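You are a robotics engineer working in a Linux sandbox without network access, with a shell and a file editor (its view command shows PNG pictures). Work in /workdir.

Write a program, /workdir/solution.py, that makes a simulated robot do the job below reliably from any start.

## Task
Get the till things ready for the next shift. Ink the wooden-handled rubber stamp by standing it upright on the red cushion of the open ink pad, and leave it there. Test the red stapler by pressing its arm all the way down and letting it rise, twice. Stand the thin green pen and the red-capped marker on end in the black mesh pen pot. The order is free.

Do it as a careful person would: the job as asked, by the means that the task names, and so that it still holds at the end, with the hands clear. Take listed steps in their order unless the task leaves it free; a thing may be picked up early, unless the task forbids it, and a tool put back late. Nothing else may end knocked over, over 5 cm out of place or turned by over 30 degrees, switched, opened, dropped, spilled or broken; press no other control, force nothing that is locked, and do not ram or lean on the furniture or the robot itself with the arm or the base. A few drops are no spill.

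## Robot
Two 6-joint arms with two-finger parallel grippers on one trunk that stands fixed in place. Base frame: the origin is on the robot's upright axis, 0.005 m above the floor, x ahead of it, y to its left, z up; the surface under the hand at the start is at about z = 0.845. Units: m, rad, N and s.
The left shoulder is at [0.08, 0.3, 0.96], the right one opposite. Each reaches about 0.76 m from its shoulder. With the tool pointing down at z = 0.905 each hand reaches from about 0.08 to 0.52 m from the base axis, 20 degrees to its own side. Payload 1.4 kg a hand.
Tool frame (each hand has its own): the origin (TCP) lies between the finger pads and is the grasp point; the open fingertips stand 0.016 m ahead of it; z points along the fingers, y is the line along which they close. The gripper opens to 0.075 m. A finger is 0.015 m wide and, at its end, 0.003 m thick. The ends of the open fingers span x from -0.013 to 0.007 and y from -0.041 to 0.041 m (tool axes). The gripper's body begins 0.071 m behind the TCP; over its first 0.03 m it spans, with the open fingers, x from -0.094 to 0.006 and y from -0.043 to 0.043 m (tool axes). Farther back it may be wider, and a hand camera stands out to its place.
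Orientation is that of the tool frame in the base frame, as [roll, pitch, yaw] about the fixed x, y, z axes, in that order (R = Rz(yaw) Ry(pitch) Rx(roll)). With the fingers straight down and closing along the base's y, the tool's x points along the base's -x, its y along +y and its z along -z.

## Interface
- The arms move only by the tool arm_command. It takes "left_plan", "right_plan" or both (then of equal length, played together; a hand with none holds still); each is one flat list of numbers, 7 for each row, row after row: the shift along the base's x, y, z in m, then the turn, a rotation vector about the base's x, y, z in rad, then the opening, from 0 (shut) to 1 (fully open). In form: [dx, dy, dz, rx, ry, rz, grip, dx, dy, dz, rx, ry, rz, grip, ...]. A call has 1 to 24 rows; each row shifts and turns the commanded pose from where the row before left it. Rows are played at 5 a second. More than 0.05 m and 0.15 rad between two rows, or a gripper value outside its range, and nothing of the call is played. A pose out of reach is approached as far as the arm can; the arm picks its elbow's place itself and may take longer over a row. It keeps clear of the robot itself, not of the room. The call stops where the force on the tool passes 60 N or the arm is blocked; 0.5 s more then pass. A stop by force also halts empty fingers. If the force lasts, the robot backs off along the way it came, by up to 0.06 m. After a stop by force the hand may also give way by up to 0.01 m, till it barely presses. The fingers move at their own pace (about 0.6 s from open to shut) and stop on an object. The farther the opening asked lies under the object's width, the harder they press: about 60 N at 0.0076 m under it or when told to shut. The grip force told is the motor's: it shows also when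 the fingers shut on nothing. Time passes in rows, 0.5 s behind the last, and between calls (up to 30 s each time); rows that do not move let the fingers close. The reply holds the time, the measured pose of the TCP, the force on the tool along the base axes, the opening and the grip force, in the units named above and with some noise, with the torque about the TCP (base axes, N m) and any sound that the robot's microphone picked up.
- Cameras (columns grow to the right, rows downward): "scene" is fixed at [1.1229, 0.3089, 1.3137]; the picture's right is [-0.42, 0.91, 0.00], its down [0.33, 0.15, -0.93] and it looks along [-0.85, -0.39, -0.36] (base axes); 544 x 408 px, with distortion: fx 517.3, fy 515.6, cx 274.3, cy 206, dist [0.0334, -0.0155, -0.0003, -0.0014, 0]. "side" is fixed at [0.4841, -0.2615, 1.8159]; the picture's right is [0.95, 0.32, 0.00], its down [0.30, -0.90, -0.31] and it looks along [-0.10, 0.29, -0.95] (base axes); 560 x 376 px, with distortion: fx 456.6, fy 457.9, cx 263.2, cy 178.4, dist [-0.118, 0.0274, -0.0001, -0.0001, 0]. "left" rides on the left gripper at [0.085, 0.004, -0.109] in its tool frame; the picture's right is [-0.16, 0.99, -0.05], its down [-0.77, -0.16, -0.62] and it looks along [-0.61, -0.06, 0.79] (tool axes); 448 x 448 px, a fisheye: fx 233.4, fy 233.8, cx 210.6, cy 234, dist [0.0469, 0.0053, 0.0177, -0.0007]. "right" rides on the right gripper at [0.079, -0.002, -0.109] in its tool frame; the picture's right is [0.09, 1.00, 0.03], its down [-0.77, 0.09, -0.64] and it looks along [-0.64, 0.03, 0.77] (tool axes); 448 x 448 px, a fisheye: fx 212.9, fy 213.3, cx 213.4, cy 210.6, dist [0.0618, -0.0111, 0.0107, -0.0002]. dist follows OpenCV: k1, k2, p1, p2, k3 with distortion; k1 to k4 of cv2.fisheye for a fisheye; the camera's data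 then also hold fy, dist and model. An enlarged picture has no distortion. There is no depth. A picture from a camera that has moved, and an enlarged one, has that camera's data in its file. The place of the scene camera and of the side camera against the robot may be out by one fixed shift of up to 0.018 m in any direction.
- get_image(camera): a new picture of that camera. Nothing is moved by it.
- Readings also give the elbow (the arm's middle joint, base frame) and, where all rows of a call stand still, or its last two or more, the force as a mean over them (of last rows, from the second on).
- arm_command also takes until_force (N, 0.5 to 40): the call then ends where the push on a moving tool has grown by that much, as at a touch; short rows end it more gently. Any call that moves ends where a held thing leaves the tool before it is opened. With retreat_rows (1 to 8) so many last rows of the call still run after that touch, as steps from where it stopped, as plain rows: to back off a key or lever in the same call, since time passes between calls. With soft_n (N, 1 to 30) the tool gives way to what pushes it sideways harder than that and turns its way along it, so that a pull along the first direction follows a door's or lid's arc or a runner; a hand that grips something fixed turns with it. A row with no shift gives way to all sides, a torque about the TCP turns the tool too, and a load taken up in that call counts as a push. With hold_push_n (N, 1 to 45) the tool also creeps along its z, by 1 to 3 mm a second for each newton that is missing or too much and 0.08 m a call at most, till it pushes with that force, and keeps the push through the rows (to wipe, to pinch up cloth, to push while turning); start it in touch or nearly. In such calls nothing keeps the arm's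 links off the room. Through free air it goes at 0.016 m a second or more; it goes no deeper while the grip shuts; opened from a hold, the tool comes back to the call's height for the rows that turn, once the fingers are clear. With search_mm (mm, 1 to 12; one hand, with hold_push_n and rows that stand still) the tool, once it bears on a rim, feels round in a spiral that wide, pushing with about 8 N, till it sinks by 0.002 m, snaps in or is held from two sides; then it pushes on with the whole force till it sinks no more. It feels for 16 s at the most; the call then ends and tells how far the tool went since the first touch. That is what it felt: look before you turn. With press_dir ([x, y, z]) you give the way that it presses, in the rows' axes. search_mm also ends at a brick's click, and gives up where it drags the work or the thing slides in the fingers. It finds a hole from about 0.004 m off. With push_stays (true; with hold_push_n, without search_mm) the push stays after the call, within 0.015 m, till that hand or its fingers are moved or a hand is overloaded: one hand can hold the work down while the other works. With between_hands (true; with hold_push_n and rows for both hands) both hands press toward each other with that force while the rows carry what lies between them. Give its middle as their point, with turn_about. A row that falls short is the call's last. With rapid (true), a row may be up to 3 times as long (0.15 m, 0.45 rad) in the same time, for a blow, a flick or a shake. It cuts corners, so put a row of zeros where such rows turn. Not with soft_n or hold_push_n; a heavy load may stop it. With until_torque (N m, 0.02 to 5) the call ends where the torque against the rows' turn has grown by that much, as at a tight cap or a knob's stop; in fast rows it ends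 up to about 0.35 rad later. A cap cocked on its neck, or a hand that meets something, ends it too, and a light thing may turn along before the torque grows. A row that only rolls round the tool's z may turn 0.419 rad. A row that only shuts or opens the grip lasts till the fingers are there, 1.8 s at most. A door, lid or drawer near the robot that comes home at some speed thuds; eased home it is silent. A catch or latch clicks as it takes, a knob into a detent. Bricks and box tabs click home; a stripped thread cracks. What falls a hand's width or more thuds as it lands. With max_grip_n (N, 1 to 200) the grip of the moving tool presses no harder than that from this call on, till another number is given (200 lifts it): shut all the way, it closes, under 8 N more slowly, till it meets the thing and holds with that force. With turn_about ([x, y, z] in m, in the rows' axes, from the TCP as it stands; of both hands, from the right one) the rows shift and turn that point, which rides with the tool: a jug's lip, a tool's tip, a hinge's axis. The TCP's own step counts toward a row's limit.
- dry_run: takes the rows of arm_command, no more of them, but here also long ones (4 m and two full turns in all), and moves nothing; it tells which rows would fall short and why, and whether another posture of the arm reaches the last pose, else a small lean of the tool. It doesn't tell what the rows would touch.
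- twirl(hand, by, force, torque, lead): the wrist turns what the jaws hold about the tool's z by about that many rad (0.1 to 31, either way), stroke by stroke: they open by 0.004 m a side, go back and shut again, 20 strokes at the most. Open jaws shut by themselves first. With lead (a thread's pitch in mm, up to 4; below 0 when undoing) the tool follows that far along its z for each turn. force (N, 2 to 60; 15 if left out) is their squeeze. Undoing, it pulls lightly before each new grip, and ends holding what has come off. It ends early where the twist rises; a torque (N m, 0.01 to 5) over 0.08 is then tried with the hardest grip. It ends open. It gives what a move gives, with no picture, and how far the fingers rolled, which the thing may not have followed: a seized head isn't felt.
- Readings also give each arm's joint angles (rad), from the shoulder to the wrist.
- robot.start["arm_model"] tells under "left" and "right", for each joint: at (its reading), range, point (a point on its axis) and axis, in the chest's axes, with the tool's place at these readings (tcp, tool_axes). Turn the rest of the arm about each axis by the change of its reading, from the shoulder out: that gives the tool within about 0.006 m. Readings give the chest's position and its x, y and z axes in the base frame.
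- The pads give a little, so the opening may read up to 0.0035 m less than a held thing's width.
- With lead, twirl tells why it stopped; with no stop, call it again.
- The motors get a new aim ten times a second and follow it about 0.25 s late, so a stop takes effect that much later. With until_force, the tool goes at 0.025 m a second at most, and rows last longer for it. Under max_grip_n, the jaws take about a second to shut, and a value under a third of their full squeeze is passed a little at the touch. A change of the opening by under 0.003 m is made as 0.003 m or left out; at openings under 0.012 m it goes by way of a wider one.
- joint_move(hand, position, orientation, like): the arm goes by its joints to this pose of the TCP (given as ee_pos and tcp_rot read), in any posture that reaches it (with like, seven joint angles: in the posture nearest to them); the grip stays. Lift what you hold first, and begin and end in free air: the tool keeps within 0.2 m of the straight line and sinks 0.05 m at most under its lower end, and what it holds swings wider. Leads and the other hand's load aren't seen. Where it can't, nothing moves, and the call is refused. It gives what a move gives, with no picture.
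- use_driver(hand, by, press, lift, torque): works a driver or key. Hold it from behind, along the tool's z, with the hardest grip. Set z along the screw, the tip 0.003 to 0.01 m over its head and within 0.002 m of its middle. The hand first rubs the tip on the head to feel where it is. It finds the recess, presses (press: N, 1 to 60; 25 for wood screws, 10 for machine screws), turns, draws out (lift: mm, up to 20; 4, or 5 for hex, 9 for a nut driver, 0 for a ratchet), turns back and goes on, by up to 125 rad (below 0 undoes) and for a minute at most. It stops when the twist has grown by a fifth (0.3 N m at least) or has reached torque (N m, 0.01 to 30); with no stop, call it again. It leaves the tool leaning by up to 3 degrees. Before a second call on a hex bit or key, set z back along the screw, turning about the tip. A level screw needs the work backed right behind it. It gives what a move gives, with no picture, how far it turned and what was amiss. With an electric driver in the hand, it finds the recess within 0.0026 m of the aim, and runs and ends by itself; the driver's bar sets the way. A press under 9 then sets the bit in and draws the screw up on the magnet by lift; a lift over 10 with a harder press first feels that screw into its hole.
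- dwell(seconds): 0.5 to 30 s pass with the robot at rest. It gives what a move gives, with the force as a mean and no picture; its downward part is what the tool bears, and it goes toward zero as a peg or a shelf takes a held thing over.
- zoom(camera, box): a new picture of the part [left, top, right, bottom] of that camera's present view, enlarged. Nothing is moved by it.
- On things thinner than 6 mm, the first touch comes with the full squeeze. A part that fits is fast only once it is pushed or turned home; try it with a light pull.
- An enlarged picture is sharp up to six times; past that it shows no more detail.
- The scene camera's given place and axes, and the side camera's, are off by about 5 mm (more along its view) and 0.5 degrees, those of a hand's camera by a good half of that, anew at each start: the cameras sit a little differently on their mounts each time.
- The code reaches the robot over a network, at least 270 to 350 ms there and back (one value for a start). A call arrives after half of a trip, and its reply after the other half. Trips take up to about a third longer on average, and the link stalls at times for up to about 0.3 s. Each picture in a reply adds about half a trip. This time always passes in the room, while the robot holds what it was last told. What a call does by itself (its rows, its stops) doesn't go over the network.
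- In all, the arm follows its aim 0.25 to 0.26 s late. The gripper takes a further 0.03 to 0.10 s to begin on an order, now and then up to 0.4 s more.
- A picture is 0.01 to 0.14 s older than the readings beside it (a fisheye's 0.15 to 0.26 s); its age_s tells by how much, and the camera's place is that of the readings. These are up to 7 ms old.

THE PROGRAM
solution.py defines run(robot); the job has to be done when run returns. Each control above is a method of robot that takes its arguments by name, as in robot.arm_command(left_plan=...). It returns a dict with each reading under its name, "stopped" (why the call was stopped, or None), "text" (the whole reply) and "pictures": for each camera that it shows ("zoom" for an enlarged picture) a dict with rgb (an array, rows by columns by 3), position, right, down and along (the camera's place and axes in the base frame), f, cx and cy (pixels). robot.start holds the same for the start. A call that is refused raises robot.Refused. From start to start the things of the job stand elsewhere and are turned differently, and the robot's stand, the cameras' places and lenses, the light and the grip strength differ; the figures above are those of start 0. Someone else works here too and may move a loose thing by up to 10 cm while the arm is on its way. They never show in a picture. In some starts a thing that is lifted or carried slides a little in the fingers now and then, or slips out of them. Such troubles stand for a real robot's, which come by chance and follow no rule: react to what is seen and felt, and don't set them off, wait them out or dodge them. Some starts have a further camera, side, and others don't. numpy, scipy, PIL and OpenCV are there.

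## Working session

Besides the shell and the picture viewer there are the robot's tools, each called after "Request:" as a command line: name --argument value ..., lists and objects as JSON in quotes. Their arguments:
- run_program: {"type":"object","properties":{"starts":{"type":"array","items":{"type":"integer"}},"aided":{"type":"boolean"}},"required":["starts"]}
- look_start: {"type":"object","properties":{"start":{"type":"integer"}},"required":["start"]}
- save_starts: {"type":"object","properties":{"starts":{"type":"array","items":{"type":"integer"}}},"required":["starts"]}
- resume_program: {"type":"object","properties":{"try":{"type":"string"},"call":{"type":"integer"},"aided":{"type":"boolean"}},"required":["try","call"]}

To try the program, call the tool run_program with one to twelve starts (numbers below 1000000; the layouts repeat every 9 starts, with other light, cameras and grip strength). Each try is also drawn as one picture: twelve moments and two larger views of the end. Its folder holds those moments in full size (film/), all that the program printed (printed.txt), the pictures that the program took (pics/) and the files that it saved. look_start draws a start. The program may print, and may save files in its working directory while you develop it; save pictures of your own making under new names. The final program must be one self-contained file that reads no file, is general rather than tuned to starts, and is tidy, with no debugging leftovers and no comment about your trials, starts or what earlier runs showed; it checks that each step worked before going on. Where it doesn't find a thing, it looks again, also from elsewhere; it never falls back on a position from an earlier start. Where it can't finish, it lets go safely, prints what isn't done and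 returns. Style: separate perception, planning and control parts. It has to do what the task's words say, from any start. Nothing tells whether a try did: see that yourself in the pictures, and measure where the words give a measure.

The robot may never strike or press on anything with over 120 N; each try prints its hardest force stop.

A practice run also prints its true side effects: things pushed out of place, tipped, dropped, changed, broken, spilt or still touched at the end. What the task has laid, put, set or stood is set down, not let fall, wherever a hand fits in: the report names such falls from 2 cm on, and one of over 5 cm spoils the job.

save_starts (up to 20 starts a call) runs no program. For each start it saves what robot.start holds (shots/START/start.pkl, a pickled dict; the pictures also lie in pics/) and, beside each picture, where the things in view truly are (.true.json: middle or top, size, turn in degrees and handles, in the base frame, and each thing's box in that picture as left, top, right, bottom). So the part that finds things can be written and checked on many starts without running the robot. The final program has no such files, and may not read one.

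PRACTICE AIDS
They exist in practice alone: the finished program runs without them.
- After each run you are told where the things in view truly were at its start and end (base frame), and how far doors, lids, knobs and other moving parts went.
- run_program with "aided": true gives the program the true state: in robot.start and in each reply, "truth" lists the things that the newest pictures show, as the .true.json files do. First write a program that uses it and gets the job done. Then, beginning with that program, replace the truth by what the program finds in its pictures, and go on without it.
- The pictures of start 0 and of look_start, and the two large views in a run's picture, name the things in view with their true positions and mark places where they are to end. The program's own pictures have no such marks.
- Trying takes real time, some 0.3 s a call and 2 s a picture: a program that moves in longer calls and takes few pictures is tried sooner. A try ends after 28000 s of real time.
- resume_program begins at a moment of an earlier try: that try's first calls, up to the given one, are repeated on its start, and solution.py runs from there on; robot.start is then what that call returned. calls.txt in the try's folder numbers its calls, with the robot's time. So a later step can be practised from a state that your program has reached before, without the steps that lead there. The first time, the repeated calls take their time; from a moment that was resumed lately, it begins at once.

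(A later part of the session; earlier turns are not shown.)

```bash
cd /workdir && wc -l src/*.py && cat build.py && cat src/a_head.py src/b_shapes.py
```

```text
    48 src/a_head.py
   141 src/b_shapes.py
   222 src/c_view.py
    78 src/d_search.py
   204 src/e_belief.py
   231 src/f_eyes.py
   554 src/g_plan.py
   150 src/h_arm.py
   269 src/i_job.py
    72 src/kin.py
  1969 total
import sys,glob,re
mode=sys.argv[1]; extra=[a for a in sys.argv[2:] if a.endswith('.py')]
text='\n'.join(open(f).read() for f in sorted(glob.glob('/workdir/src/?_*.py')))
if mode=='final':
    text=re.sub(r'(?m)^\s*TRACE\(.*\n','',text)
else:
    text+=''.join('\n'+open(f).read() for f in extra)+f"\nNO_SIDE = {mode=='noside'}\n"+open('/workdir/dev/trace.py').read()
open('/workdir/solution.py','w').write(text)
compile(text,'solution.py','exec'); print(len(text.splitlines()),'lines')
"""Gets the till things ready: inks the stamp, tests the stapler, stands pen and marker in the pot.

Perception fits outline models of the things to the pictures and keeps one joint estimate of the
things, the counter and the errors of the cameras and arms.  Planning searches grasps, placements and
paths against an arm model.  Control plays them and feels for contact.  The job ties these together
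and checks each step.
"""
import itertools
from dataclasses import dataclass, replace
from functools import cached_property

import cv2
import numpy as np
from scipy.spatial.transform import Rotation as Rot

UP = np.array([0.0, 0.0, 1.0])
FLAT = np.array([1.0, 1.0, 0.0])
DEG = np.pi / 180
SIDES = ("left", "right")


def unit(v):
    v = np.asarray(v, float)
    return v / np.maximum(np.linalg.norm(v, axis=-1, keepdims=True), 1e-12)


def turn(vector):
    return Rot.from_rotvec(vector).as_matrix()


def turn_between(first, second):
    """Rotation vector, in base axes, that takes orientation `first` to `second`."""
    return Rot.from_matrix(second @ first.T).as_rotvec()


def frame_along(axis):
    """An orientation whose x is `axis` and whose y is level."""
    side = unit(np.cross(UP, axis) + [0, 1e-9, 0])
    return np.stack([axis, side, np.cross(axis, side)], -1)


def ramp(x, zero, one):
    return np.clip((np.asarray(x) - zero) / (one - zero), 0.0, 1.0)


def wrap(angle, period=2 * np.pi):
    return (angle + period / 2) % period - period / 2


# ======================================================================================================
# Perception: what the things look like
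# ======================================================================================================

def lathe(profile, axis):
    """Points of a solid of revolution; `profile` holds (place along the axis, radius) in mm."""
    angle = np.linspace(0, 2 * np.pi, 36, endpoint=False)
    rings = [np.stack([np.full(36, place), radius * np.cos(angle), radius * np.sin(angle)], 1)
             for place, radius in profile]
    return np.roll(np.concatenate(rings), axis, axis=1) / 1000


def rounded(half_a, half_b, radius):
    """Points round a rectangle with rounded corners."""
    angle = np.linspace(0, np.pi / 2, 5)
    arc = np.stack([half_a - radius + radius * np.cos(angle), half_b - radius + radius * np.sin(angle)], 1)
    return np.concatenate([arc * sign for sign in itertools.product((1, -1), repeat=2)])


def slab(length, width, corner, levels):
    """Points of a level block; `levels` holds (height, inset), all in mm."""
    return np.concatenate([np.insert(rounded(length / 2 - inset, width / 2 - inset, corner), 2, z, axis=1)
                           for z, inset in levels]) / 1000


def beam(sections):
    """Points of a bar along x; `sections` holds (x, half width, bottom, top, edge radius) in mm."""
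    return np.concatenate([np.insert(rounded(half, (top - low) / 2, edge) + [0, (top + low) / 2], 0, x, axis=1)
                           for x, half, low, top, edge in sections]) / 1000


def finger_parts(sections):
    """Both open fingers; `sections` holds (z, x of the straight edge, x of the slanted edge, thickness) in mm."""
    rings = np.array([[(a, 37.5, z), (a, 37.5 + t, z), (b, 37.5, z), (b, 37.5 + t / 2, z)] for z, a, b, t in sections])
    colours = ["dark"] * (len(rings) - 2) + ["unused"]
    return tuple((colour, rings[k:k + 2].reshape(-1, 3) * [1, sign, 1] / 1000)
                 for sign in (1, -1) for k, colour in enumerate(colours))


@dataclass(frozen=True, eq=False)
class Shape:
    """A kind of thing at its usual size.  Its x axis runs lengthwise, its z axis up."""
    parts: tuple            # (colour, points of a convex piece)
    bulk: tuple             # boxes to keep clear of: (middle, half sizes, corner radius)
    period: float           # turn about z after which it looks the same (0: round)
    size_spread: float      # by how much the size may differ
    rest: float = 0.0       # height of the origin over what it rests on
    see_through: bool = False

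    @cached_property
    def points(self):
        return np.concatenate([points for _, points in self.parts])

    @cached_property
    def middle(self):
        return (self.points.min(0) + self.points.max(0)) / 2

    @cached_property
    def radius(self):
        return np.linalg.norm(self.points - self.middle, axis=1).max()


STAPLER_ARM = [(-73, 8, 43.5, 53, 4.5), (-69.5, 15.4, 44, 53.7, 4.8), (-55, 17.8, 40.2, 56, 7.8),
               (-30, 18.6, 38.2, 56.4, 8.3), (0, 18.5, 35, 53.7, 8.3), (30, 18.3, 30, 48.6, 8.3),
               (65.5, 17.1, 23.6, 40.4, 8.3), (69.5, 10.3, 25, 36.6, 5.7)]

SHAPES = {
    "stamp": Shape(
        parts=(("wood", slab(62, 32, 4.5, [(3.5, 1), (5, 0), (15, 0), (17, 2)])),
               ("wood", lathe([(17, 9.7), (34, 6.8)], 2)),
               ("wood", lathe([(34, 6.8), (43, 9.9)], 2)),
               ("wood", lathe([(43, 9.9), (56, 15), (62, 15.2), (68, 13.2), (73, 9.8), (76.5, 4), (78, 0.5)], 2))),
        bulk=(((0, 0, 0.009), (0.031, 0.016, 0.009), 0.003), ((0, 0, 0.039), (0.015, 0.015, 0.039), 0.015)),
        period=np.pi, size_spread=0.02),
    "pad": Shape(
        parts=(("red", slab(100, 62.2, 1.5, [(14, 0)])),),
        bulk=(((0, 0, 0.008), (0.055, 0.036, 0.008), 0.003), ((0, 0, 0.005), (0.055, 0.108, 0.005), 0.003)),
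        period=np.pi, size_spread=0.02),
    "stapler": Shape(
        parts=(("red", beam(STAPLER_ARM[:4])), ("red", beam(STAPLER_ARM[3:5])), ("red", beam(STAPLER_ARM[4:]))),
        bulk=(((-0.03, 0, 0.028), (0.046, 0.019, 0.028), 0.01), ((0.03, 0, 0.024), (0.046, 0.019, 0.024), 0.01)),
        period=2 * np.pi, size_spread=0.06),
    "marker": Shape(
        parts=(("red", lathe([(-67, 7.4), (-65.5, 8.4), (-58.7, 8.4)], 0)),
               ("white", lathe([(-58.7, 8.4), (18.8, 8.4)], 0)),
               ("red", lathe([(20.8, 9.1), (63, 9.1), (67, 7.8)], 0))),
        bulk=(((0, 0, 0), (0.067, 0.01, 0.009), 0.002),),
        period=2 * np.pi, size_spread=0.04, rest=0.009),
    "pen": Shape(
        parts=(("plain", lathe([(-70.5, 2.2), (-61.6, 2.4)], 0)),
               ("green", lathe([(-61.6, 3.5), (-58.6, 4.7), (19.3, 4.7)], 0)),
               ("plain", lathe([(19.3, 4.7), (52, 4.2), (70.5, 0.6)], 0))),
        bulk=(((0, 0, 0), (0.0705, 0.006, 0.005), 0.002),),
        period=2 * np.pi, size_spread=0.04, rest=0.005),
    "pot": Shape(
        parts=(("black", lathe([(0, 39.5), (9.4, 39.5)], 2)),
               ("black", lathe([(96, 39.6), (97, 39.6)], 2)),
               ("black", lathe([(0, 39.2), (97, 39.2)], 2))),
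        bulk=(((0, 0, 0.0505), (0.04, 0.04, 0.0505), 0.04),),
        period=0.0, size_spread=0.04, see_through=True),
    "fingers": Shape(
        parts=finger_parts([(16, 4.4, -0.6, 4), (6.8, 6.9, -11.7, 4), (-11.2, 6.9, -24.5, 7), (-31.2, 6.9, -37, 15),
                            (-60, 6.9, -90, 27)]),
        bulk=(), period=0.0, size_spread=0.001),
}
PENS = ("pen", "marker")
POT_FLOOR, POT_RIM, POT_BORE = 0.004, 0.097, 0.037
CUSHION = 0.014 * UP


@dataclass(eq=False)
class Thing:
    """A thing with its pose in the base frame."""
    name: str
    pos: np.ndarray
    rot: np.ndarray
    size: float = 1.0

    @property
    def shape(self):
        return SHAPES[self.name]

    @property
    def middle(self):
        return self.place(self.shape.middle)

    @property
    def yaw(self):
        return np.arctan2(self.rot[1, 0], self.rot[0, 0])

    def place(self, body_points):
        return self.pos + self.size * np.asarray(body_points) @ self.rot.T

    def turned(self, twist, pivot):
        return replace(self, pos=pivot + twist @ (self.pos - pivot), rot=twist @ self.rot)

    def distance(self, other):
        """The farthest that any of its points lies from where it is in another pose."""
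        return np.linalg.norm(self.place(self.shape.points) - other.place(self.shape.points), axis=1).max()
```

```bash
cd /workdir && cat src/c_view.py src/d_search.py
```

```text
# ======================================================================================================
# Perception: pictures
# ======================================================================================================

class View:
    """One picture with its lens and the best known pose of its camera."""

    def __init__(self, camera, picture):
        self.camera, self.lens = camera, picture
        self.told = (np.array(picture["position"], float),
                     Rot.from_matrix(np.stack([picture[k] for k in ("right", "down", "along")], 1)).as_matrix())
        self.pos, self.rot = self.told
        self.levels = [np.asarray(picture["rgb"], np.float32) / 255]
        self.levels += [cv2.GaussianBlur(self.levels[0], (0, 0), 0.42 * 1.5 ** k) for k in range(1, 7)]
        self.height, self.width = self.levels[0].shape[:2]
        self.clear = np.ones((self.height, self.width), np.float32)
        if picture.get("model") == "fisheye":
            row, column = np.indices(self.clear.shape)
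            self.clear[np.hypot(column - picture["cx"], row - picture["cy"]) > 0.55 * self.width] = 0

    def pixels(self, rays):
        """Pixel places of directions given in the camera's axes."""
        lens = self.lens
        x, y, z = np.moveaxis(rays, -1, 0)
        k = lens.get("dist")
        if lens.get("model") == "fisheye":
            off = np.maximum(np.hypot(x, y), 1e-9)
            angle = np.minimum(np.arctan2(off, z), 1.6)
            gain = angle * np.polyval([*k[3::-1], 1], angle ** 2) / off
            x, y = x * gain, y * gain
        else:
            x, y = np.clip([x, y] / np.maximum(z, 1e-3), -3, 3)
            if k is not None:
                r2 = np.minimum(x * x + y * y, 1.0)
                gain = np.polyval([k[4], k[1], k[0], 1], r2)
                x, y = (x * gain + 2 * k[2] * x * y + k[3] * (r2 + 2 * x * x),
                        y * gain + k[2] * (r2 + 2 * y * y) + 2 * k[3] * x * y)
        return np.stack([lens["cx"] + lens["f"] * x, lens["cy"] + lens.get("fy", lens["f"]) * y], -1)

    def project(self, points):
        return self.pixels((np.asarray(points) - self.pos) @ self.rot)

    def shows(self, points):
        column, row = np.moveaxis(np.rint(self.project(points)).astype(int), -1, 0)
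        inside = (column >= 0) & (column < self.width) & (row >= 0) & (row < self.height)
        return inside & (self.clear[row.clip(0, self.height - 1), column.clip(0, self.width - 1)] > 0)

    def grain(self, point):
        """Size of one pixel at a point, in m."""
        return np.linalg.norm(point - self.pos) / self.lens["f"]


def colour_likeness(lab, ground):
    """How well each pixel fits each colour name, from 0 to 1, beside a background of colour `ground`."""
    light, a, b = np.moveaxis(lab, -1, 0)
    hue, chroma, shade = np.arctan2(b, a) / DEG, np.hypot(a, b), ramp(np.hypot(a, b), 25, 10)
    lit = ramp(light, -16, 26)      # colours fade in shadow
    return {
        "red": ramp((a - 0.2 * b) / lit - 0.4 * max(ground[1], 0), 1, 9),
        "green": ramp((-a - 0.1 * b) / lit + 0.5 * ground[1], 2, 9),
        "white": ramp(light - 0.5 * ground[0], -2, 24) * ramp(np.abs(a), 26, 16) * ramp(chroma - 0.5 * light, 14, 4),
        "wood": ramp(chroma / (light + 8), 0.18, 0.36) * ramp(hue + shade * 30, 32, 46) * ramp(hue, 102, 90),
        "black": ramp(chroma - 0.5 * np.hypot(*ground[1:]), 20, 10) * ramp(light - ground[0], 24, 10),
        "dark": np.ones_like(light),
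        "plain": np.ones_like(light),
    }


# How L, a and b may change on leaving a piece, for the colours where that is known.
OUTWARD_STEPS = {"red": [(0, -1, 0), (0.4, -0.8, 0)], "green": [(0, 1, 0), (0.2, 0.7, 0.5)],
                 "white": [(-1, 0, 0), (0.2, 0, 0.6)], "dark": [(1, 0, 0.6)]}


def sample(image, pixels):
    """Values of an image between its pixels, for a two-dimensional array of places."""
    return cv2.remap(image, pixels.astype(np.float32), None, cv2.INTER_LINEAR)


def saturate(strength):
    return strength ** 2 / (strength ** 2 + 1.3 ** 2)


class Patch:
    """A square, undistorted cut-out of a view, aimed at a point and `grain` metres to the pixel there."""

    def __init__(self, view, aim, radius, grain):
        self.view, self.grain = view, grain
        self.half = int(np.ceil(radius / grain))
        ahead = (aim - view.pos) @ view.rot
        self.focal = np.linalg.norm(ahead) / grain
        across = unit(np.cross([0, 1, 0], ahead))
        self.frame = np.stack([across, np.cross(unit(ahead), across), unit(ahead)], 1)
        row, column = np.indices((2 * self.half + 1,) * 2)
        source = view.pixels(self.rays(np.stack([column, row], -1))).astype(np.float32)
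        level = int(np.clip(np.rint(np.log(grain / view.grain(aim)) / np.log(1.5)), 0, len(view.levels) - 1))
        self.rgb = cv2.remap(view.levels[level], source, None, cv2.INTER_LINEAR, borderMode=cv2.BORDER_REPLICATE)
        self.clear = cv2.remap(view.clear, source, None, cv2.INTER_NEAREST)
        self.lab = cv2.GaussianBlur(cv2.cvtColor(self.rgb, cv2.COLOR_RGB2Lab), (0, 0), 0.7)
        self.slopes = [cv2.Scharr(self.lab, -1, 1 - k, k) / 32 for k in (0, 1)]
        self.likeness = colour_likeness(self.lab, np.median(self.lab[::3, ::3].reshape(-1, 3), axis=0))
        self.maps = {}

    def rays(self, pixels):
        """Directions, in the camera's axes, of patch pixels."""
        flat = (pixels - self.half) / self.focal
        return np.concatenate([flat, np.ones_like(flat[..., :1])], -1) @ self.frame.T

    def project(self, points):
        local = (points - self.view.pos) @ self.view.rot @ self.frame
        return self.half + self.focal * local[..., :2] / np.maximum(local[..., 2:], 0.01)

    def outline(self, thing, spacing):
        """Evenly spaced samples of the visible outline: body points, pixels, outward normals, colours."""
        hulls = []
        for colour, body in thing.shape.parts:
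            world = thing.place(body)
            pixels = self.project(world).astype(np.float32)
            order = cv2.convexHull(pixels, returnPoints=False)[:, 0]
            order = np.append(order, order[0])
            sides = np.diff(pixels[order], axis=0)
            hulls.append((colour, body[order], pixels[order], unit(sides[:, ::-1] * [1, -1]),
                          np.linalg.norm(sides, axis=1), world.mean(0)))
        found = []
        for index, (colour, body, corners, normals, lengths, middle) in enumerate(hulls):
            run = np.append(0, np.cumsum(lengths))
            count = max(int(run[-1] * self.grain / spacing), 4)
            at = (np.arange(count) + 0.5) * run[-1] / count
            side = np.searchsorted(run, at).clip(1, len(lengths)) - 1
            share = ((at - run[side]) / np.maximum(lengths[side], 1e-9))[:, None]
            points = body[side] + share * (body[side + 1] - body[side])
            pixels, keep = self.project(thing.place(points)), np.full(count, colour != "unused")
            for other, (colour2, _, corners2, normals2, _, middle2) in enumerate(hulls):
                in_front = (middle2 - middle) @ ((middle + middle2) / 2 - self.view.pos) < 0
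                if other != index and not thing.shape.see_through and (colour2 in (colour, "unused") or in_front):
                    outside = (pixels @ normals2.T - (corners2[:-1] * normals2).sum(1)).max(1)
                    keep &= outside > 0.0003 / self.grain
            found.append((points[keep], pixels[keep], normals[side][keep], np.full(keep.sum(), colour)))
        return [np.concatenate(column) for column in zip(*found)]

    def hide(self, solids):
        """Marks what convex solids cover, unless they stand well behind the point aimed at."""
        for points in solids:
            local = (points - self.view.pos) @ self.view.rot @ self.frame
            if 0.01 < local[:, 2].mean() < self.focal * self.grain + 0.03:
                pixels = self.project(points).clip(-5000, 5000).astype(np.int32)
                cv2.fillConvexPoly(self.clear, cv2.convexHull(pixels), 0)

    def edge_strength(self, colour, pixels, normals, smear=(0,)):
        """How clearly a piece of that colour ends at these places, facing the way of the normals."""
        along = normals[..., ::-1] * [1, -1]
        dx, dy = (np.mean([sample(slope, pixels + k * along) for k in smear], 0) for slope in self.slopes)
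        across = dx * normals[..., :1] + dy * normals[..., 1:]
        squared = (across ** 2).sum(-1)
        facing = squared / ((dx ** 2 + dy ** 2).sum(-1) + 1e-6)
        if colour in OUTWARD_STEPS:
            step = (across @ np.float32(OUTWARD_STEPS[colour]).T).max(-1, initial=0)
        else:
            step = np.sqrt(squared) * (1.6 if colour == "black" else 1.0)
        return step * facing ** 4, sample(self.likeness[colour], pixels - 1.7 * normals)

    def evidence_map(self, colour, direction):
        """Evidence at each pixel for an edge facing one of sixteen ways, widened by a pixel."""
        if (colour, direction) not in self.maps:
            normal = np.array([np.cos(direction * np.pi / 8), np.sin(direction * np.pi / 8)], np.float32)
            pixels = np.stack(np.indices(self.clear.shape, np.float32)[::-1], -1)
            strength, likeness = self.edge_strength(colour, pixels, normal)
            sharp = (saturate(strength) * likeness).astype(np.float32)
            wide = 0.3 * sharp + 0.7 * cv2.dilate(sharp, np.ones((3, 3)))
            self.maps[colour, direction] = np.pad(np.where(self.clear > 0, wide, 0.2), self.half)
        return self.maps[colour, direction]

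    def slide(self, thing, reach):
        """Slides the thing's outline over the patch; gives the best score and its shift in pixels."""
        _, pixels, normals, colours = self.outline(thing, max(0.004, 2.5 * self.grain))
        n = min(int(np.ceil(reach / self.grain)), self.half)
        directions = np.rint(np.arctan2(normals[:, 1], normals[:, 0]) * 8 / np.pi).astype(int) % 16
        places = np.rint(pixels).astype(int).clip(0, 2 * self.half) + self.half
        weights = np.where(colours == "plain", 0.4, 1.0)
        total = np.zeros((2 * n + 1,) * 2, np.float32)
        for (x, y), direction, colour, weight in zip(places, directions, colours, weights):
            total += weight * self.evidence_map(colour, direction)[y - n:y + n + 1, x - n:x + n + 1]
        row, column = np.unravel_index(total.argmax(), total.shape)
        return total.max() / max(weights.sum(), 1), np.array([column - n, row - n], float)

    def edges(self, thing, window):
        """Seeks the thing's edges within `window` pixels of its outline."""
        spacing = max(0.002, 1.5 * self.grain)
        points, pixels, normals, colours = self.outline(thing, spacing)
        steps = np.arange(-window - 0.5, window + 0.51, 0.25)
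        offsets, evidence = np.zeros(len(points)), np.zeros(len(points))
        for colour in set(colours):
            own = colours == colour
            strength, likeness = self.edge_strength(
                colour, pixels[own, None] + steps[:, None] * normals[own, None], normals[own, None], (-1.5, 0, 1.5))
            peak = np.pad((strength[:, 1:-1] >= strength[:, :-2]) & (strength[:, 1:-1] > strength[:, 2:]),
                          ((0, 0), (1, 1)))
            best = (peak * np.sqrt(strength) * likeness / (1 + (steps / window) ** 2)).argmax(1)
            offsets[own] = steps[best]
            evidence[own] = (peak * saturate(strength) * likeness)[np.arange(own.sum()), best]
        weights = np.where(colours == "plain", 0.4, 1.0)
        seen = weights * (sample(self.clear, pixels[None])[0] > 0.99)
        light, total = sample(self.lab, pixels[None])[0, :, 0], max(seen.sum(), 1)
        whole = max(weights.sum(), 2.8 * thing.shape.radius / spacing)
        return Edges(points, self.planes(pixels + offsets[:, None] * normals, normals), evidence * seen,
                     evidence @ seen / total, total / whole, ramp(light, 6, 24) @ seen / total)

    def planes(self, pixels, normals):
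        """Normals, in the camera's axes, of the planes through the lens and these bits of edge."""
        return unit(np.cross(self.rays(pixels), self.rays(pixels + normals[:, ::-1] * [1, -1])))


@dataclass
class Edges:
    """Points of a thing, each with the plane through the lens in which it was seen."""
    points: np.ndarray
    planes: np.ndarray
    weights: np.ndarray
    support: float = 0.0    # how much of the outline in sight the picture bears out
    seen: float = 0.0       # how much of the outline is in sight
    lit: float = 0.0        # how much of that is out of deep shadow


# ======================================================================================================
# Perception: searching the counter
# ======================================================================================================

WORK_AREA = np.array([(x, y) for x in np.arange(0.25, 0.86, 0.05) for y in np.arange(-0.6, 0.51, 0.05)])


def resting_poses(name):
    """For each way that a thing may rest, the usual one first: its orientations, each with its origin's height."""
    shape = SHAPES[name]

    def turned(height, *tilts):
        period = shape.period if not np.any(tilts) else 2 * np.pi
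        yaws = np.arange(0, period + 1e-9, 0.01 / shape.radius)
        return [(turn(yaw * UP) @ turn(np.multiply(tilt, DEG)), height) for tilt in tilts for yaw in yaws]

    yield turned(shape.rest, (0, 0, 0))
    if name == "stamp":
        yield turned(0.012, (0, 0, 0))
        yield turned(0.016, (90, 0, 0))
        yield turned(0.034, (0, 108, 0))
    elif name in PENS:
        for tilt in (12, 30, 50):
            yield turned(shape.rest + shape.radius * np.sin(tilt * DEG), (0, tilt, 0), (0, -tilt, 0))
        yield turned(shape.rest + POT_RIM, (0, 0, 0))


def standing_poses(name, size, pot):
    """Poses of a pen with either end on the pot's floor: upright, or with its side on the rim."""
    shape = SHAPES[name]
    half, room = shape.points[:, 0].max() * size, POT_BORE * pot.size - shape.rest * size
    steps = np.linspace(-room, room, 7)
    feet = [np.array([x, y, POT_FLOOR]) for x in steps for y in steps if np.hypot(x, y) < 1.06 * room]
    rim = [turn(angle * DEG * UP) @ [room, 0, POT_RIM * pot.size] for angle in range(0, 360, 15)]
    return [Thing(name, pot.pos + foot + half * axis, frame_along(sign * axis), size)
            for foot in feet for axis in (UP, *unit(rim - foot)) for sign in (1, -1)]


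def look_alikes(thing):
    """The thing, and the same turned end for end about its largest coloured piece if that differs."""
    if thing.shape.period <= np.pi:
        return [thing]
    pivot = thing.middle if thing.name == "stapler" else thing.place([-0.02, 0, 0])
    return [thing, thing.turned(turn(np.pi * UP), pivot)]


def worth_a_look(patch, name):
    """Whether the thing's colours show near the middle of the patch."""
    n = int((0.03 + 0.5 * SHAPES[name].radius) / patch.grain)
    middle = (slice(max(patch.half - n, 0), patch.half + n + 1),) * 2
    return all(((patch.likeness[colour] * patch.clear)[middle] > 0.8).sum() * patch.grain ** 2 > 0.012 ** 2
               for colour, _ in SHAPES[name].parts)


def search(view, name, counter, solids, size, poses):
    """The likeliest poses of a thing on the counter in one view, best first."""
    shape, found = SHAPES[name], []
    for x, y in WORK_AREA:
        tries = [Thing(name, np.array([x, y, counter + height * size]), rot, size) for rot, height in poses]
        aim = np.mean([thing.middle for thing in tries], 0)
        if not view.shows(aim) or view.grain(aim) > 0.0035:
            continue
        patch = Patch(view, aim, shape.radius * size + 0.035, max(view.grain(aim), 0.0018))
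        if not worth_a_look(patch, name):
            continue
        patch.hide(solids)
        score, shift, thing = max(((*patch.slide(thing, 0.03), thing) for thing in tries), key=lambda m: m[0])
        ray = view.rot @ patch.rays(patch.half + shift)
        moved = view.pos + ray * (aim[2] - view.pos[2]) / min(ray[2], -1e-3) - aim
        if np.linalg.norm(moved) < 0.06:
            found.append((score, replace(thing, pos=thing.pos + moved * FLAT)))
    best = []
    for score, thing in sorted(found, key=lambda m: -m[0]):
        if all(np.linalg.norm(thing.pos - other.pos) > 0.03 for _, other in best):
            best.append((score, thing))
    return [thing for score, thing in best[:3] if score > max(0.45, best[0][0] - 0.2)]
```

```bash
cd /workdir && cat src/e_belief.py src/f_eyes.py
```

```text
# ======================================================================================================
# Perception: one joint estimate of the counter, the things and the errors of cameras and arms
# ======================================================================================================

def spread(shift, height, tilt, yaw):
    """Standard deviations of a pose, from mm and degrees."""
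    return np.array([shift / 1000, shift / 1000, height / 1000, tilt * DEG, tilt * DEG, yaw * DEG])


FIXED_CAMERA_ERROR = spread(9, 9, 0.5, 0.5)
HAND_CAMERA_ERROR = spread(2.5, 2.5, 0.3, 0.3)
ARM_ERROR = spread(6, 6, 2.5, 2.5)      # lasting: a shift, and turns about the three axes of the wrist
ARM_SAG = spread(3, 3, 0.9, 0.9)        # changes with posture and load


class Belief:
    """A Kalman filter over poses.  A thing rests on the counter or rides in a hand."""

    def __init__(self, cameras, counter, wrist_axes):
        self.wrist_axes = wrist_axes
        self.blocks, self.anchors, self.readings = {}, {}, {}
        errors = {"counter": [0.012]}
        errors.update({name: [*spread(1, 1, 1, 1), shape.size_spread] for name, shape in SHAPES.items()})
        errors.update({side + " arm": ARM_ERROR for side in SIDES})
        errors.update({side + " sag": ARM_SAG for side in SIDES})
        errors.update({camera: HAND_CAMERA_ERROR if camera in SIDES else FIXED_CAMERA_ERROR for camera in cameras})
        for name, error in errors.items():
            self.blocks[name] = np.arange(len(error)) + sum(map(len, self.blocks.values()))
        self.cov = np.diag(np.concatenate(list(errors.values())) ** 2)
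        self.mean = np.zeros(len(self.cov))
        self.mean[0] = counter

    def copy(self):
        twin = object.__new__(Belief)
        twin.adopt(self)
        return twin

    def adopt(self, other):
        vars(self).update({name: value.copy() for name, value in vars(other).items()})

    @property
    def counter(self):
        return self.mean[0]

    def corrected(self, block, pos, rot):
        error = self.mean[self.blocks[block]]
        return pos + error[:3], turn(error[3:6]) @ rot

    def arm_error(self, side, pos, rot):
        lasting, sag = self.mean[self.blocks[side + " arm"]], self.mean[self.blocks[side + " sag"]]
        return lasting[:3] + sag[:3], turn(self.wrist_axes[side](pos, rot) @ lasting[3:] + sag[3:])

    def hand(self, side):
        """Where a tool truly is."""
        return self.as_true(side, *self.readings[side])

    def as_true(self, side, pos, rot):
        shift, twist = self.arm_error(side, pos, rot)
        return pos + shift, twist @ rot

    def as_read(self, side, pos, rot):
        """What an arm reads when its tool is truly at these poses."""
        shift, twist = self.arm_error(side, pos, rot)
        return pos - shift, np.swapaxes(twist, -1, -2) @ rot

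    def camera(self, view):
        if view.camera not in SIDES:
            return self.corrected(view.camera, *view.told)
        read_pos, read_rot = self.readings[view.camera]
        pos, rot = self.corrected(view.camera, (view.told[0] - read_pos) @ read_rot, read_rot.T @ view.told[1])
        hand_pos, hand_rot = self.hand(view.camera)
        return hand_pos + hand_rot @ pos, hand_rot @ rot

    def thing(self, name):
        pos, rot, holder = self.anchors[name]
        size = self.size(name)
        if holder is None:
            return Thing(name, *self.corrected(name, pos * [1, 1, size] + self.counter * UP, rot), size)
        pos, rot = self.corrected(name, turn(self.mean[self.blocks[name][3:6]]) @ pos, rot)
        hand_pos, hand_rot = self.hand(holder)
        return Thing(name, hand_pos + hand_rot @ pos, hand_rot @ rot, size)

    def holder(self, name):
        return self.anchors[name][2]

    def load(self, side):
        return next((thing.name for thing in self.things() if self.holder(thing.name) == side), None)

    def knows(self, *names):
        return all(name in self.anchors for name in names)

    def forget(self, name):
        self.anchors.pop(name, None)

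    def things(self, *but):
        return [self.thing(name) for name in self.anchors if name not in (*but, "fingers")]

    def size(self, name):
        return np.exp(self.mean[self.blocks[name][6]])

    def put(self, thing, error, holder=None):
        """Starts a thing's pose afresh; what is known of its size stays."""
        if holder is None:
            pos, rot = (thing.pos - self.counter * UP) / [1, 1, self.size(thing.name)], thing.rot
        else:
            hand_pos, hand_rot = self.hand(holder)
            pos, rot = (thing.pos - hand_pos) @ hand_rot, hand_rot.T @ thing.rot
        self.anchors[thing.name] = (pos, rot, holder)
        block = self.blocks[thing.name][:6]
        self.mean[block], self.cov[block], self.cov[:, block] = 0, 0, 0
        self.loosen(thing.name, error)

    def loosen(self, block, error):
        index = self.blocks[block][:6]
        self.cov[index, index] += np.square(error) + 1e-12

    def fade(self, block, share, error):
        """Keeps only a share of an error that is known to wander within the given spread."""
        index = self.blocks[block]
        self.mean[index] *= share
        self.cov[index] *= share
        self.cov[:, index] *= share
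        self.loosen(block, error * np.sqrt(1 - share ** 2))

    def in_camera(self, view, name, points):
        pos, rot = self.camera(view)
        return (self.thing(name).place(points) - pos) @ rot

    def slopes(self, view, name, points):
        """Points of a thing in the camera's axes, and how they move with each unknown."""
        base = self.in_camera(view, name, points)
        arms = [side + kind for side in SIDES for kind in (" arm", " sag") if side in (view.camera, self.holder(name))]
        slopes = np.zeros((*base.shape, len(self.mean)))
        for k in np.concatenate([self.blocks[block] for block in ["counter", name, view.camera, *arms]]):
            self.mean[k] += 1e-5
            slopes[..., k] = (self.in_camera(view, name, points) - base) / 1e-5
            self.mean[k] -= 1e-5
        return base, slopes

    def doubt(self, view, name):
        """Standard deviation, in m, of where the thing will show across the line of sight."""
        base, slopes = self.slopes(view, name, SHAPES[name].middle)
        across = (np.eye(3) - np.outer(unit(base), unit(base))) @ slopes
        return np.sqrt(np.linalg.eigvalsh(across @ self.cov @ across.T)[-1])

    def absorb(self, prior, view, name, edges, noise):
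        """One step of an iterated, outlier-proof update of `prior` by edges good to `noise` metres."""
        base, slopes = self.slopes(view, name, edges.points)
        miss, slope = (base * edges.planes).sum(1), np.einsum("nk,nks->ns", edges.planes, slopes)
        # Neighbouring samples err alike, so the whole outline counts as about twelve.
        weights = edges.weights * 12 / max(len(miss), 12) / noise ** 2 / (1 + (miss / (1.5 * noise)) ** 2)
        information = slope.T @ (slope * weights[:, None])
        cov = np.linalg.solve(np.eye(len(self.mean)) + prior.cov @ information, prior.cov)
        self.mean = prior.mean + cov @ slope.T @ (weights * (slope @ (self.mean - prior.mean) - miss))
        self.cov = (cov + cov.T) / 2
        view.pos, view.rot = self.camera(view)

    def surprise(self, prior):
        """How many standard deviations this estimate lies from an earlier one."""
        step = self.mean - prior.mean
        return np.sqrt(max(step @ np.linalg.solve(prior.cov, step), 0))


def variants(belief, name):
    """The thing in the turns that it may well have: about its middle, or about the fingers that hold it."""
    thing, block, holder = belief.thing(name), belief.blocks[name][3:6], belief.holder(name)
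    pivot, axes = belief.hand(holder) if holder else (thing.middle, np.eye(3))
    telling = (np.eye(3) - (name in PENS) * np.outer(thing.rot[:, 0], thing.rot[:, 0])) @ axes
    variances, ways = np.linalg.eigh(telling @ belief.cov[np.ix_(block, block)] @ telling.T)
    step = 0.005 / thing.shape.radius
    counts = np.rint(2 * np.sqrt(np.abs(variances)) / step)
    grid = np.array(list(itertools.product(*(np.arange(-n, n + 1) for n in counts))))
    turns = turn(step * grid[np.linalg.norm(grid / (counts + 0.5), axis=1) < 1] @ ways.T)
    return [thing.turned(twist, pivot) for twist in turns]


def fit(prior, view, name, solids):
    """Fits a thing to a view near where it is expected.  Gives the new belief and the edges, or None."""
    belief = prior.copy()
    view.pos, view.rot = belief.camera(view)
    thing = belief.thing(name)
    if view.shows(thing.place(thing.shape.points)).mean() < 0.25:
        return None
    radius, reach = thing.shape.radius * thing.size, np.clip(3 * belief.doubt(view, name), 0.006, 0.06)
    grain = max(view.grain(thing.middle), 0.0013)
    coarse = Patch(view, thing.middle, 1.25 * radius + reach, grain)
    coarse.hide(solids)
    _, shift, match = max(((*coarse.slide(t, reach), t) for t in variants(belief, name)), key=lambda m: m[0])
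    points, pixels, normals, _ = coarse.outline(match, 0.004)
    matched = Edges(points, coarse.planes(pixels + shift, normals), np.ones(len(points)))
    for noise in (8 * grain, 3 * grain, 1.5 * grain):
        belief.absorb(prior, view, name, replace(matched, weights=matched.weights * (noise / grain) ** 2), noise)
    for window in (4, 3, 3):
        belief.absorb(prior, view, name, coarse.edges(belief.thing(name), window), grain)
    thing = belief.thing(name)
    fine = Patch(view, thing.middle, 1.25 * radius + 0.008, max(view.grain(thing.middle), 0.0006))
    fine.hide(solids)
    for window in (4, 3, 2):
        belief.absorb(prior, view, name, fine.edges(belief.thing(name), window), 0.0003 + 0.5 * fine.grain)
    edges = fine.edges(belief.thing(name), max(1.0, 0.0015 / fine.grain))
    view.pos, view.rot = prior.camera(view)
    return belief, edges


# ======================================================================================================
# Perception: taking pictures and keeping the estimate up to date
# ======================================================================================================

JOB_THINGS = ("pad", "stapler", "stamp", "pot", "marker", "pen")
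GAINSAID, LIKELY, SURE = -0.1, 0.25, 0.6    # votes of the views on a pose

# How far a thing may move between two looks, from usually to at worst: at rest, and in the fingers (tool axes).
NUDGES = [spread(1.5, 0.1, 0.1, 1), spread(18, 0.1, 0.1, 6), spread(12, 5, 7, 7)]
SLIDES = [np.array([shift, 0.0003, shift, 0.5 * DEG, swing * DEG, 0.5 * DEG])
          for shift, swing in ((0.002, 2), (0.008, 12), (0.012, 40))]


def is_tipped(thing):
    return thing.name == "stamp" and thing.rot[2, 2] < 0.6


def stands_on_end(thing):
    return thing.name in PENS and abs(thing.rot[2, 0]) > 0.6


def in_pot(pen, pot):
    off = pen.pos - pot.pos
    return stands_on_end(pen) and np.linalg.norm(off * FLAT) < POT_BORE * pot.size and off[2] < 0.092


def settled(thing, counter):
    """The thing as it comes to rest when it is let go."""
    if thing.name in PENS and not stands_on_end(thing):
        height = counter + thing.shape.rest * thing.size
        return replace(thing, pos=thing.pos * FLAT + height * UP, rot=turn(thing.yaw * UP))
    return thing if thing.name in PENS or is_tipped(thing) else replace(thing, rot=turn(thing.yaw * UP))


def on_cushion(stamp, pad):
    """Whether the stamp stands upright with its whole face inside the cushion's edge."""
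    corners = stamp.place([(x, y, 0) for x in (-0.029, 0.029) for y in (-0.014, 0.014)])
    inside = np.abs((corners - pad.pos) @ pad.rot)[:, :2] < np.array([0.05, 0.031]) * pad.size
    return stamp.rot[2, 2] > np.cos(8 * DEG) and inside.all()


class Eyes:
    def __init__(self, robot, belief, arms):
        self.robot, self.belief, self.arms = robot, belief, arms
        self.fixed = {camera: View(camera, picture) for camera, picture in robot.start["pictures"].items()
                      if camera not in SIDES}
        self.disturbed = set()      # things that may rest otherwise than usual

    def picture(self, camera):
        view = View(camera, self.robot.get_image(camera=camera)["pictures"][camera])
        view.pos, view.rot = self.belief.camera(view)
        return view

    def close_ups(self, thing):
        """An enlarged picture of a thing from each fixed camera that has it in view."""
        points, views = thing.place(thing.shape.points), []
        for camera, whole in self.fixed.items():
            whole.pos, whole.rot = self.belief.camera(whole)
            if whole.shows(points).mean() < 0.25:
                continue
            pixels, full = whole.project(points), np.array([whole.width, whole.height])
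            span = np.ptp(pixels, axis=0) + 0.1 / whole.grain(points.mean(0))
            half = full * np.clip((span / full).max(), 1 / 5, 1) / 2
            middle = np.clip((pixels.min(0) + pixels.max(0)) / 2, half, full - half)
            box = [int(v) for v in (*(middle - half), *(middle + half))]
            views.append(View(camera, self.robot.zoom(camera=camera, box=box)["pictures"]["zoom"]))
            views[-1].pos, views[-1].rot = whole.pos, whole.rot
        return views

    def solids(self, belief, view, name):
        """Convex pieces of the robot and of other things that may hide a thing."""
        if name == "fingers":
            return []
        pieces = [thing.place(points) for thing in belief.things(name, "pad", "pot") for _, points in thing.shape.parts]
        for side, arm in self.arms.items():
            hand = belief.hand(side)
            balls = [carried(piece, *hand) for piece in arm.body.pieces(arm.gap)]
            balls = balls[:3] if view.camera == side else balls + arm.body.links(arm.joints)
            pieces += [(b[:, None, :3] + b[:, None, 3:] * np.vstack([np.eye(3), -np.eye(3)])).reshape(-1, 3)
                       for b in balls]
        return pieces

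    def weigh(self, belief, view, name):
        """Takes a view into `belief` if it bears the thing out.  Gives a vote: above 0 for, below 0 against."""
        thing = belief.thing(name)
        view.pos, view.rot = belief.camera(view)
        grazing = name == "pad" and unit(view.pos - thing.middle)[2] < 0.2
        result = None
        if view.grain(thing.middle) < 0.003 and not grazing:
            result = fit(belief, view, name, self.solids(belief, view, name))
        if result is None or result[1].seen < 0.3:
            return 0.0
        fitted, edges = result
        # The pot's mesh blurs a pen's outline, and the rubber and label that of a tipped stamp.
        faint = is_tipped(thing) or (belief.knows("pot") and in_pot(thing, belief.thing("pot")))
        vote = edges.seen * (edges.support - 0.5 + 0.1 * faint - 0.1 * max(fitted.surprise(belief) - 4.5, 0))
        TRACE("fit", view, name, belief, fitted, edges, vote)
        if vote > 0:
            belief.adopt(fitted)
        return vote if vote > 0 else max(vote, -0.4) * edges.lit

    def confirm(self, name, views):
        """Brings a thing's pose up to date if the views show it where it was or close by.

        Gives a vote: above 0 if they do, else the strongest vote against its old pose.
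        """
        best, best_score, objection = None, 0.05, 0.0
        for rank, doubt in enumerate(SLIDES if self.belief.holder(name) else NUDGES):
            if rank == 2 and best_score > 0.3:
                break
            belief = self.belief.copy()
            belief.loosen(name, doubt)
            votes = [self.weigh(belief, view, name) for view in views]
            score = sum(votes) + max(votes) - 0.05 * np.sqrt(rank) * (2 + np.count_nonzero(votes))
            TRACE("confirm", name, rank, float(score))
            if rank == 0:
                objection = min(objection, *votes)
            if score > best_score:
                best, best_score = belief, score
        if best is None:
            return objection
        self.belief.adopt(best)
        return best_score

    def track(self, name, view):
        """Confirms a thing by a hand's view and by enlarged pictures."""
        return self.confirm(name, [view, *self.close_ups(self.belief.thing(name))])

    def glance(self, side, *but):
        """A picture from a hand, which tells where that hand truly is, and the things that it fails to show."""
        view = self.picture(side)
        if self.arms[side].gap > 0.074:
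            self.belief.put(Thing("fingers", *self.belief.hand(side)), spread(0.3, 0.3, 0.1, 0.1), side)
            self.weigh(self.belief, view, "fingers")
        resting = [thing for thing in self.belief.things(*but)
                   if not self.belief.holder(thing.name) and not stands_on_end(thing)]
        resting.sort(key=lambda thing: np.linalg.norm(thing.middle - view.pos))
        return view, [thing.name for thing in resting if self.weigh(self.belief, view, thing.name) < -0.15]

    def overview(self, *but):
        """Whole pictures from all cameras, the steepest first."""
        fixed = sorted(self.fixed, key=lambda camera: self.fixed[camera].rot[2, 2])
        return [self.picture(camera) for camera in fixed] + [self.glance(side, *but)[0] for side in SIDES]

    def trial(self, thing, doubt, views):
        """The belief that results if a thing is taken to be about there, and how the views vote on that."""
        belief = self.belief.copy()
        belief.put(thing, doubt)
        vote = self.weigh(belief, views[0], thing.name)
        if vote > 0:
            vote += sum(self.weigh(belief, view, thing.name) for view in views[1:])
        TRACE("guess", thing.name, thing, vote)
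        return belief, vote

    def candidates(self, name, views, poses, unusual):
        """Searches view after view for a thing in certain poses.  Gives the trials of the best finds."""
        doubt, trials = spread(25, 8, 7, 8) if unusual else spread(25, 0.3, 0.3, 8), []
        for view in views:
            view.pos, view.rot = self.belief.camera(view)
            solids, in_turn = self.solids(self.belief, view, name), sorted(views, key=lambda other: other is not view)
            for guess in search(view, name, self.belief.counter, solids, self.belief.size(name), poses):
                trials += [self.trial(thing, doubt, in_turn) for thing in ([guess] if unusual else look_alikes(guess))]
            if any(vote > SURE for _, vote in trials):
                break
        return sorted((trial for trial in trials if trial[1] > 0), key=lambda trial: -trial[1])[:4]

    def find(self, name, views):
        """Searches the counter for a thing, and checks the best finds in enlarged pictures."""
        best, best_vote, close_ups = None, LIKELY, {}
        for unusual, poses in enumerate(resting_poses(name)):
            for belief, vote in self.candidates(name, views, poses, unusual):
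                thing = belief.thing(name)
                spot = next((other for other in close_ups if np.linalg.norm(other.middle - thing.middle) < 0.05), thing)
                if spot is thing:
                    close_ups[spot] = self.close_ups(thing)
                vote += sum(self.weigh(belief, view, name) for view in close_ups[spot]) - 0.15 * bool(unusual)
                TRACE("guess", "close" + name, thing, vote)
                if vote > best_vote:
                    best, best_vote = belief, vote
            if best_vote > SURE or name not in self.disturbed:
                break
        if best:
            self.belief.adopt(best)
        return bool(best)

    def find_in_pot(self, name, views):
        """Looks for a pen that stands in the pot, leaning on its rim."""
        pot = self.belief.thing("pot")
        expected = [thing for thing in self.belief.things() if thing.name == name and in_pot(thing, pot)]
        tries, aim = expected + standing_poses(name, self.belief.size(name), pot), pot.place(0.065 * UP)
        scores = np.zeros((len(views), len(tries)))
        for row, view in zip(scores, views):
            view.pos, view.rot = self.belief.camera(view)
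            if view.shows(aim):
                patch = Patch(view, aim, 0.1, max(view.grain(aim), 0.0018))
                patch.hide(self.solids(self.belief, view, name))
                broadside = [np.linalg.norm(np.cross(thing.rot[:, 0], unit(aim - view.pos))) for thing in tries]
                row[:] = (np.array([patch.slide(thing, 0.003)[0] for thing in tries]) - 0.2) * ramp(broadside, 0, 0.5)
        trials = [self.trial(tries[k], spread(4, 2, 4, 4), [views[n] for n in np.argsort(-scores[:, k])])
                  for k in {scores.sum(0).argmax(), *scores.argmax(1)}]
        belief, vote = max(trials, key=lambda trial: trial[1])
        TRACE("in pot", name, belief.thing(name), vote, views)
        found = vote > (0.05 if expected else 0.2) and in_pot(belief.thing(name), pot)
        if found:
            self.belief.adopt(belief)
        return found

    def locate(self, name, views):
        """Finds a thing by whatever means, beginning with where it was last."""
        known = self.belief.knows(name)
        if known and not stands_on_end(self.belief.thing(name)) and self.confirm(name, views) > 0:
            return True
        if name in self.disturbed and name in PENS and self.belief.knows("pot"):
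            if self.find_in_pot(name, views[-2:] + self.close_ups(self.belief.thing("pot"))):
                return True
        return self.find(name, views)

    def note_grasp(self, side, thing, pinch):
        """The thing now rides in a hand, whose fingers have drawn its point `pinch` to their middle."""
        pos, rot = self.belief.hand(side)
        closing, axis = rot[:, 1], thing.rot[:, 0]
        off = closing * ((pinch - pos) @ closing)
        TRACE("grasp", off * 1000, axis @ closing / DEG, (pinch - pos) @ rot * 1000)
        if thing.name in PENS:
            thing = thing.turned(turn(unit(np.cross(closing, axis)) * np.arcsin(axis @ closing)), pinch)
        self.belief.put(replace(thing, pos=thing.pos - off), spread(1, 1, 2, 2), side)

    def note_release(self, thing):
        """The thing now rests where the hand had it."""
        self.belief.put(settled(thing, self.belief.counter), spread(4, 2, 1.5, 3))
```

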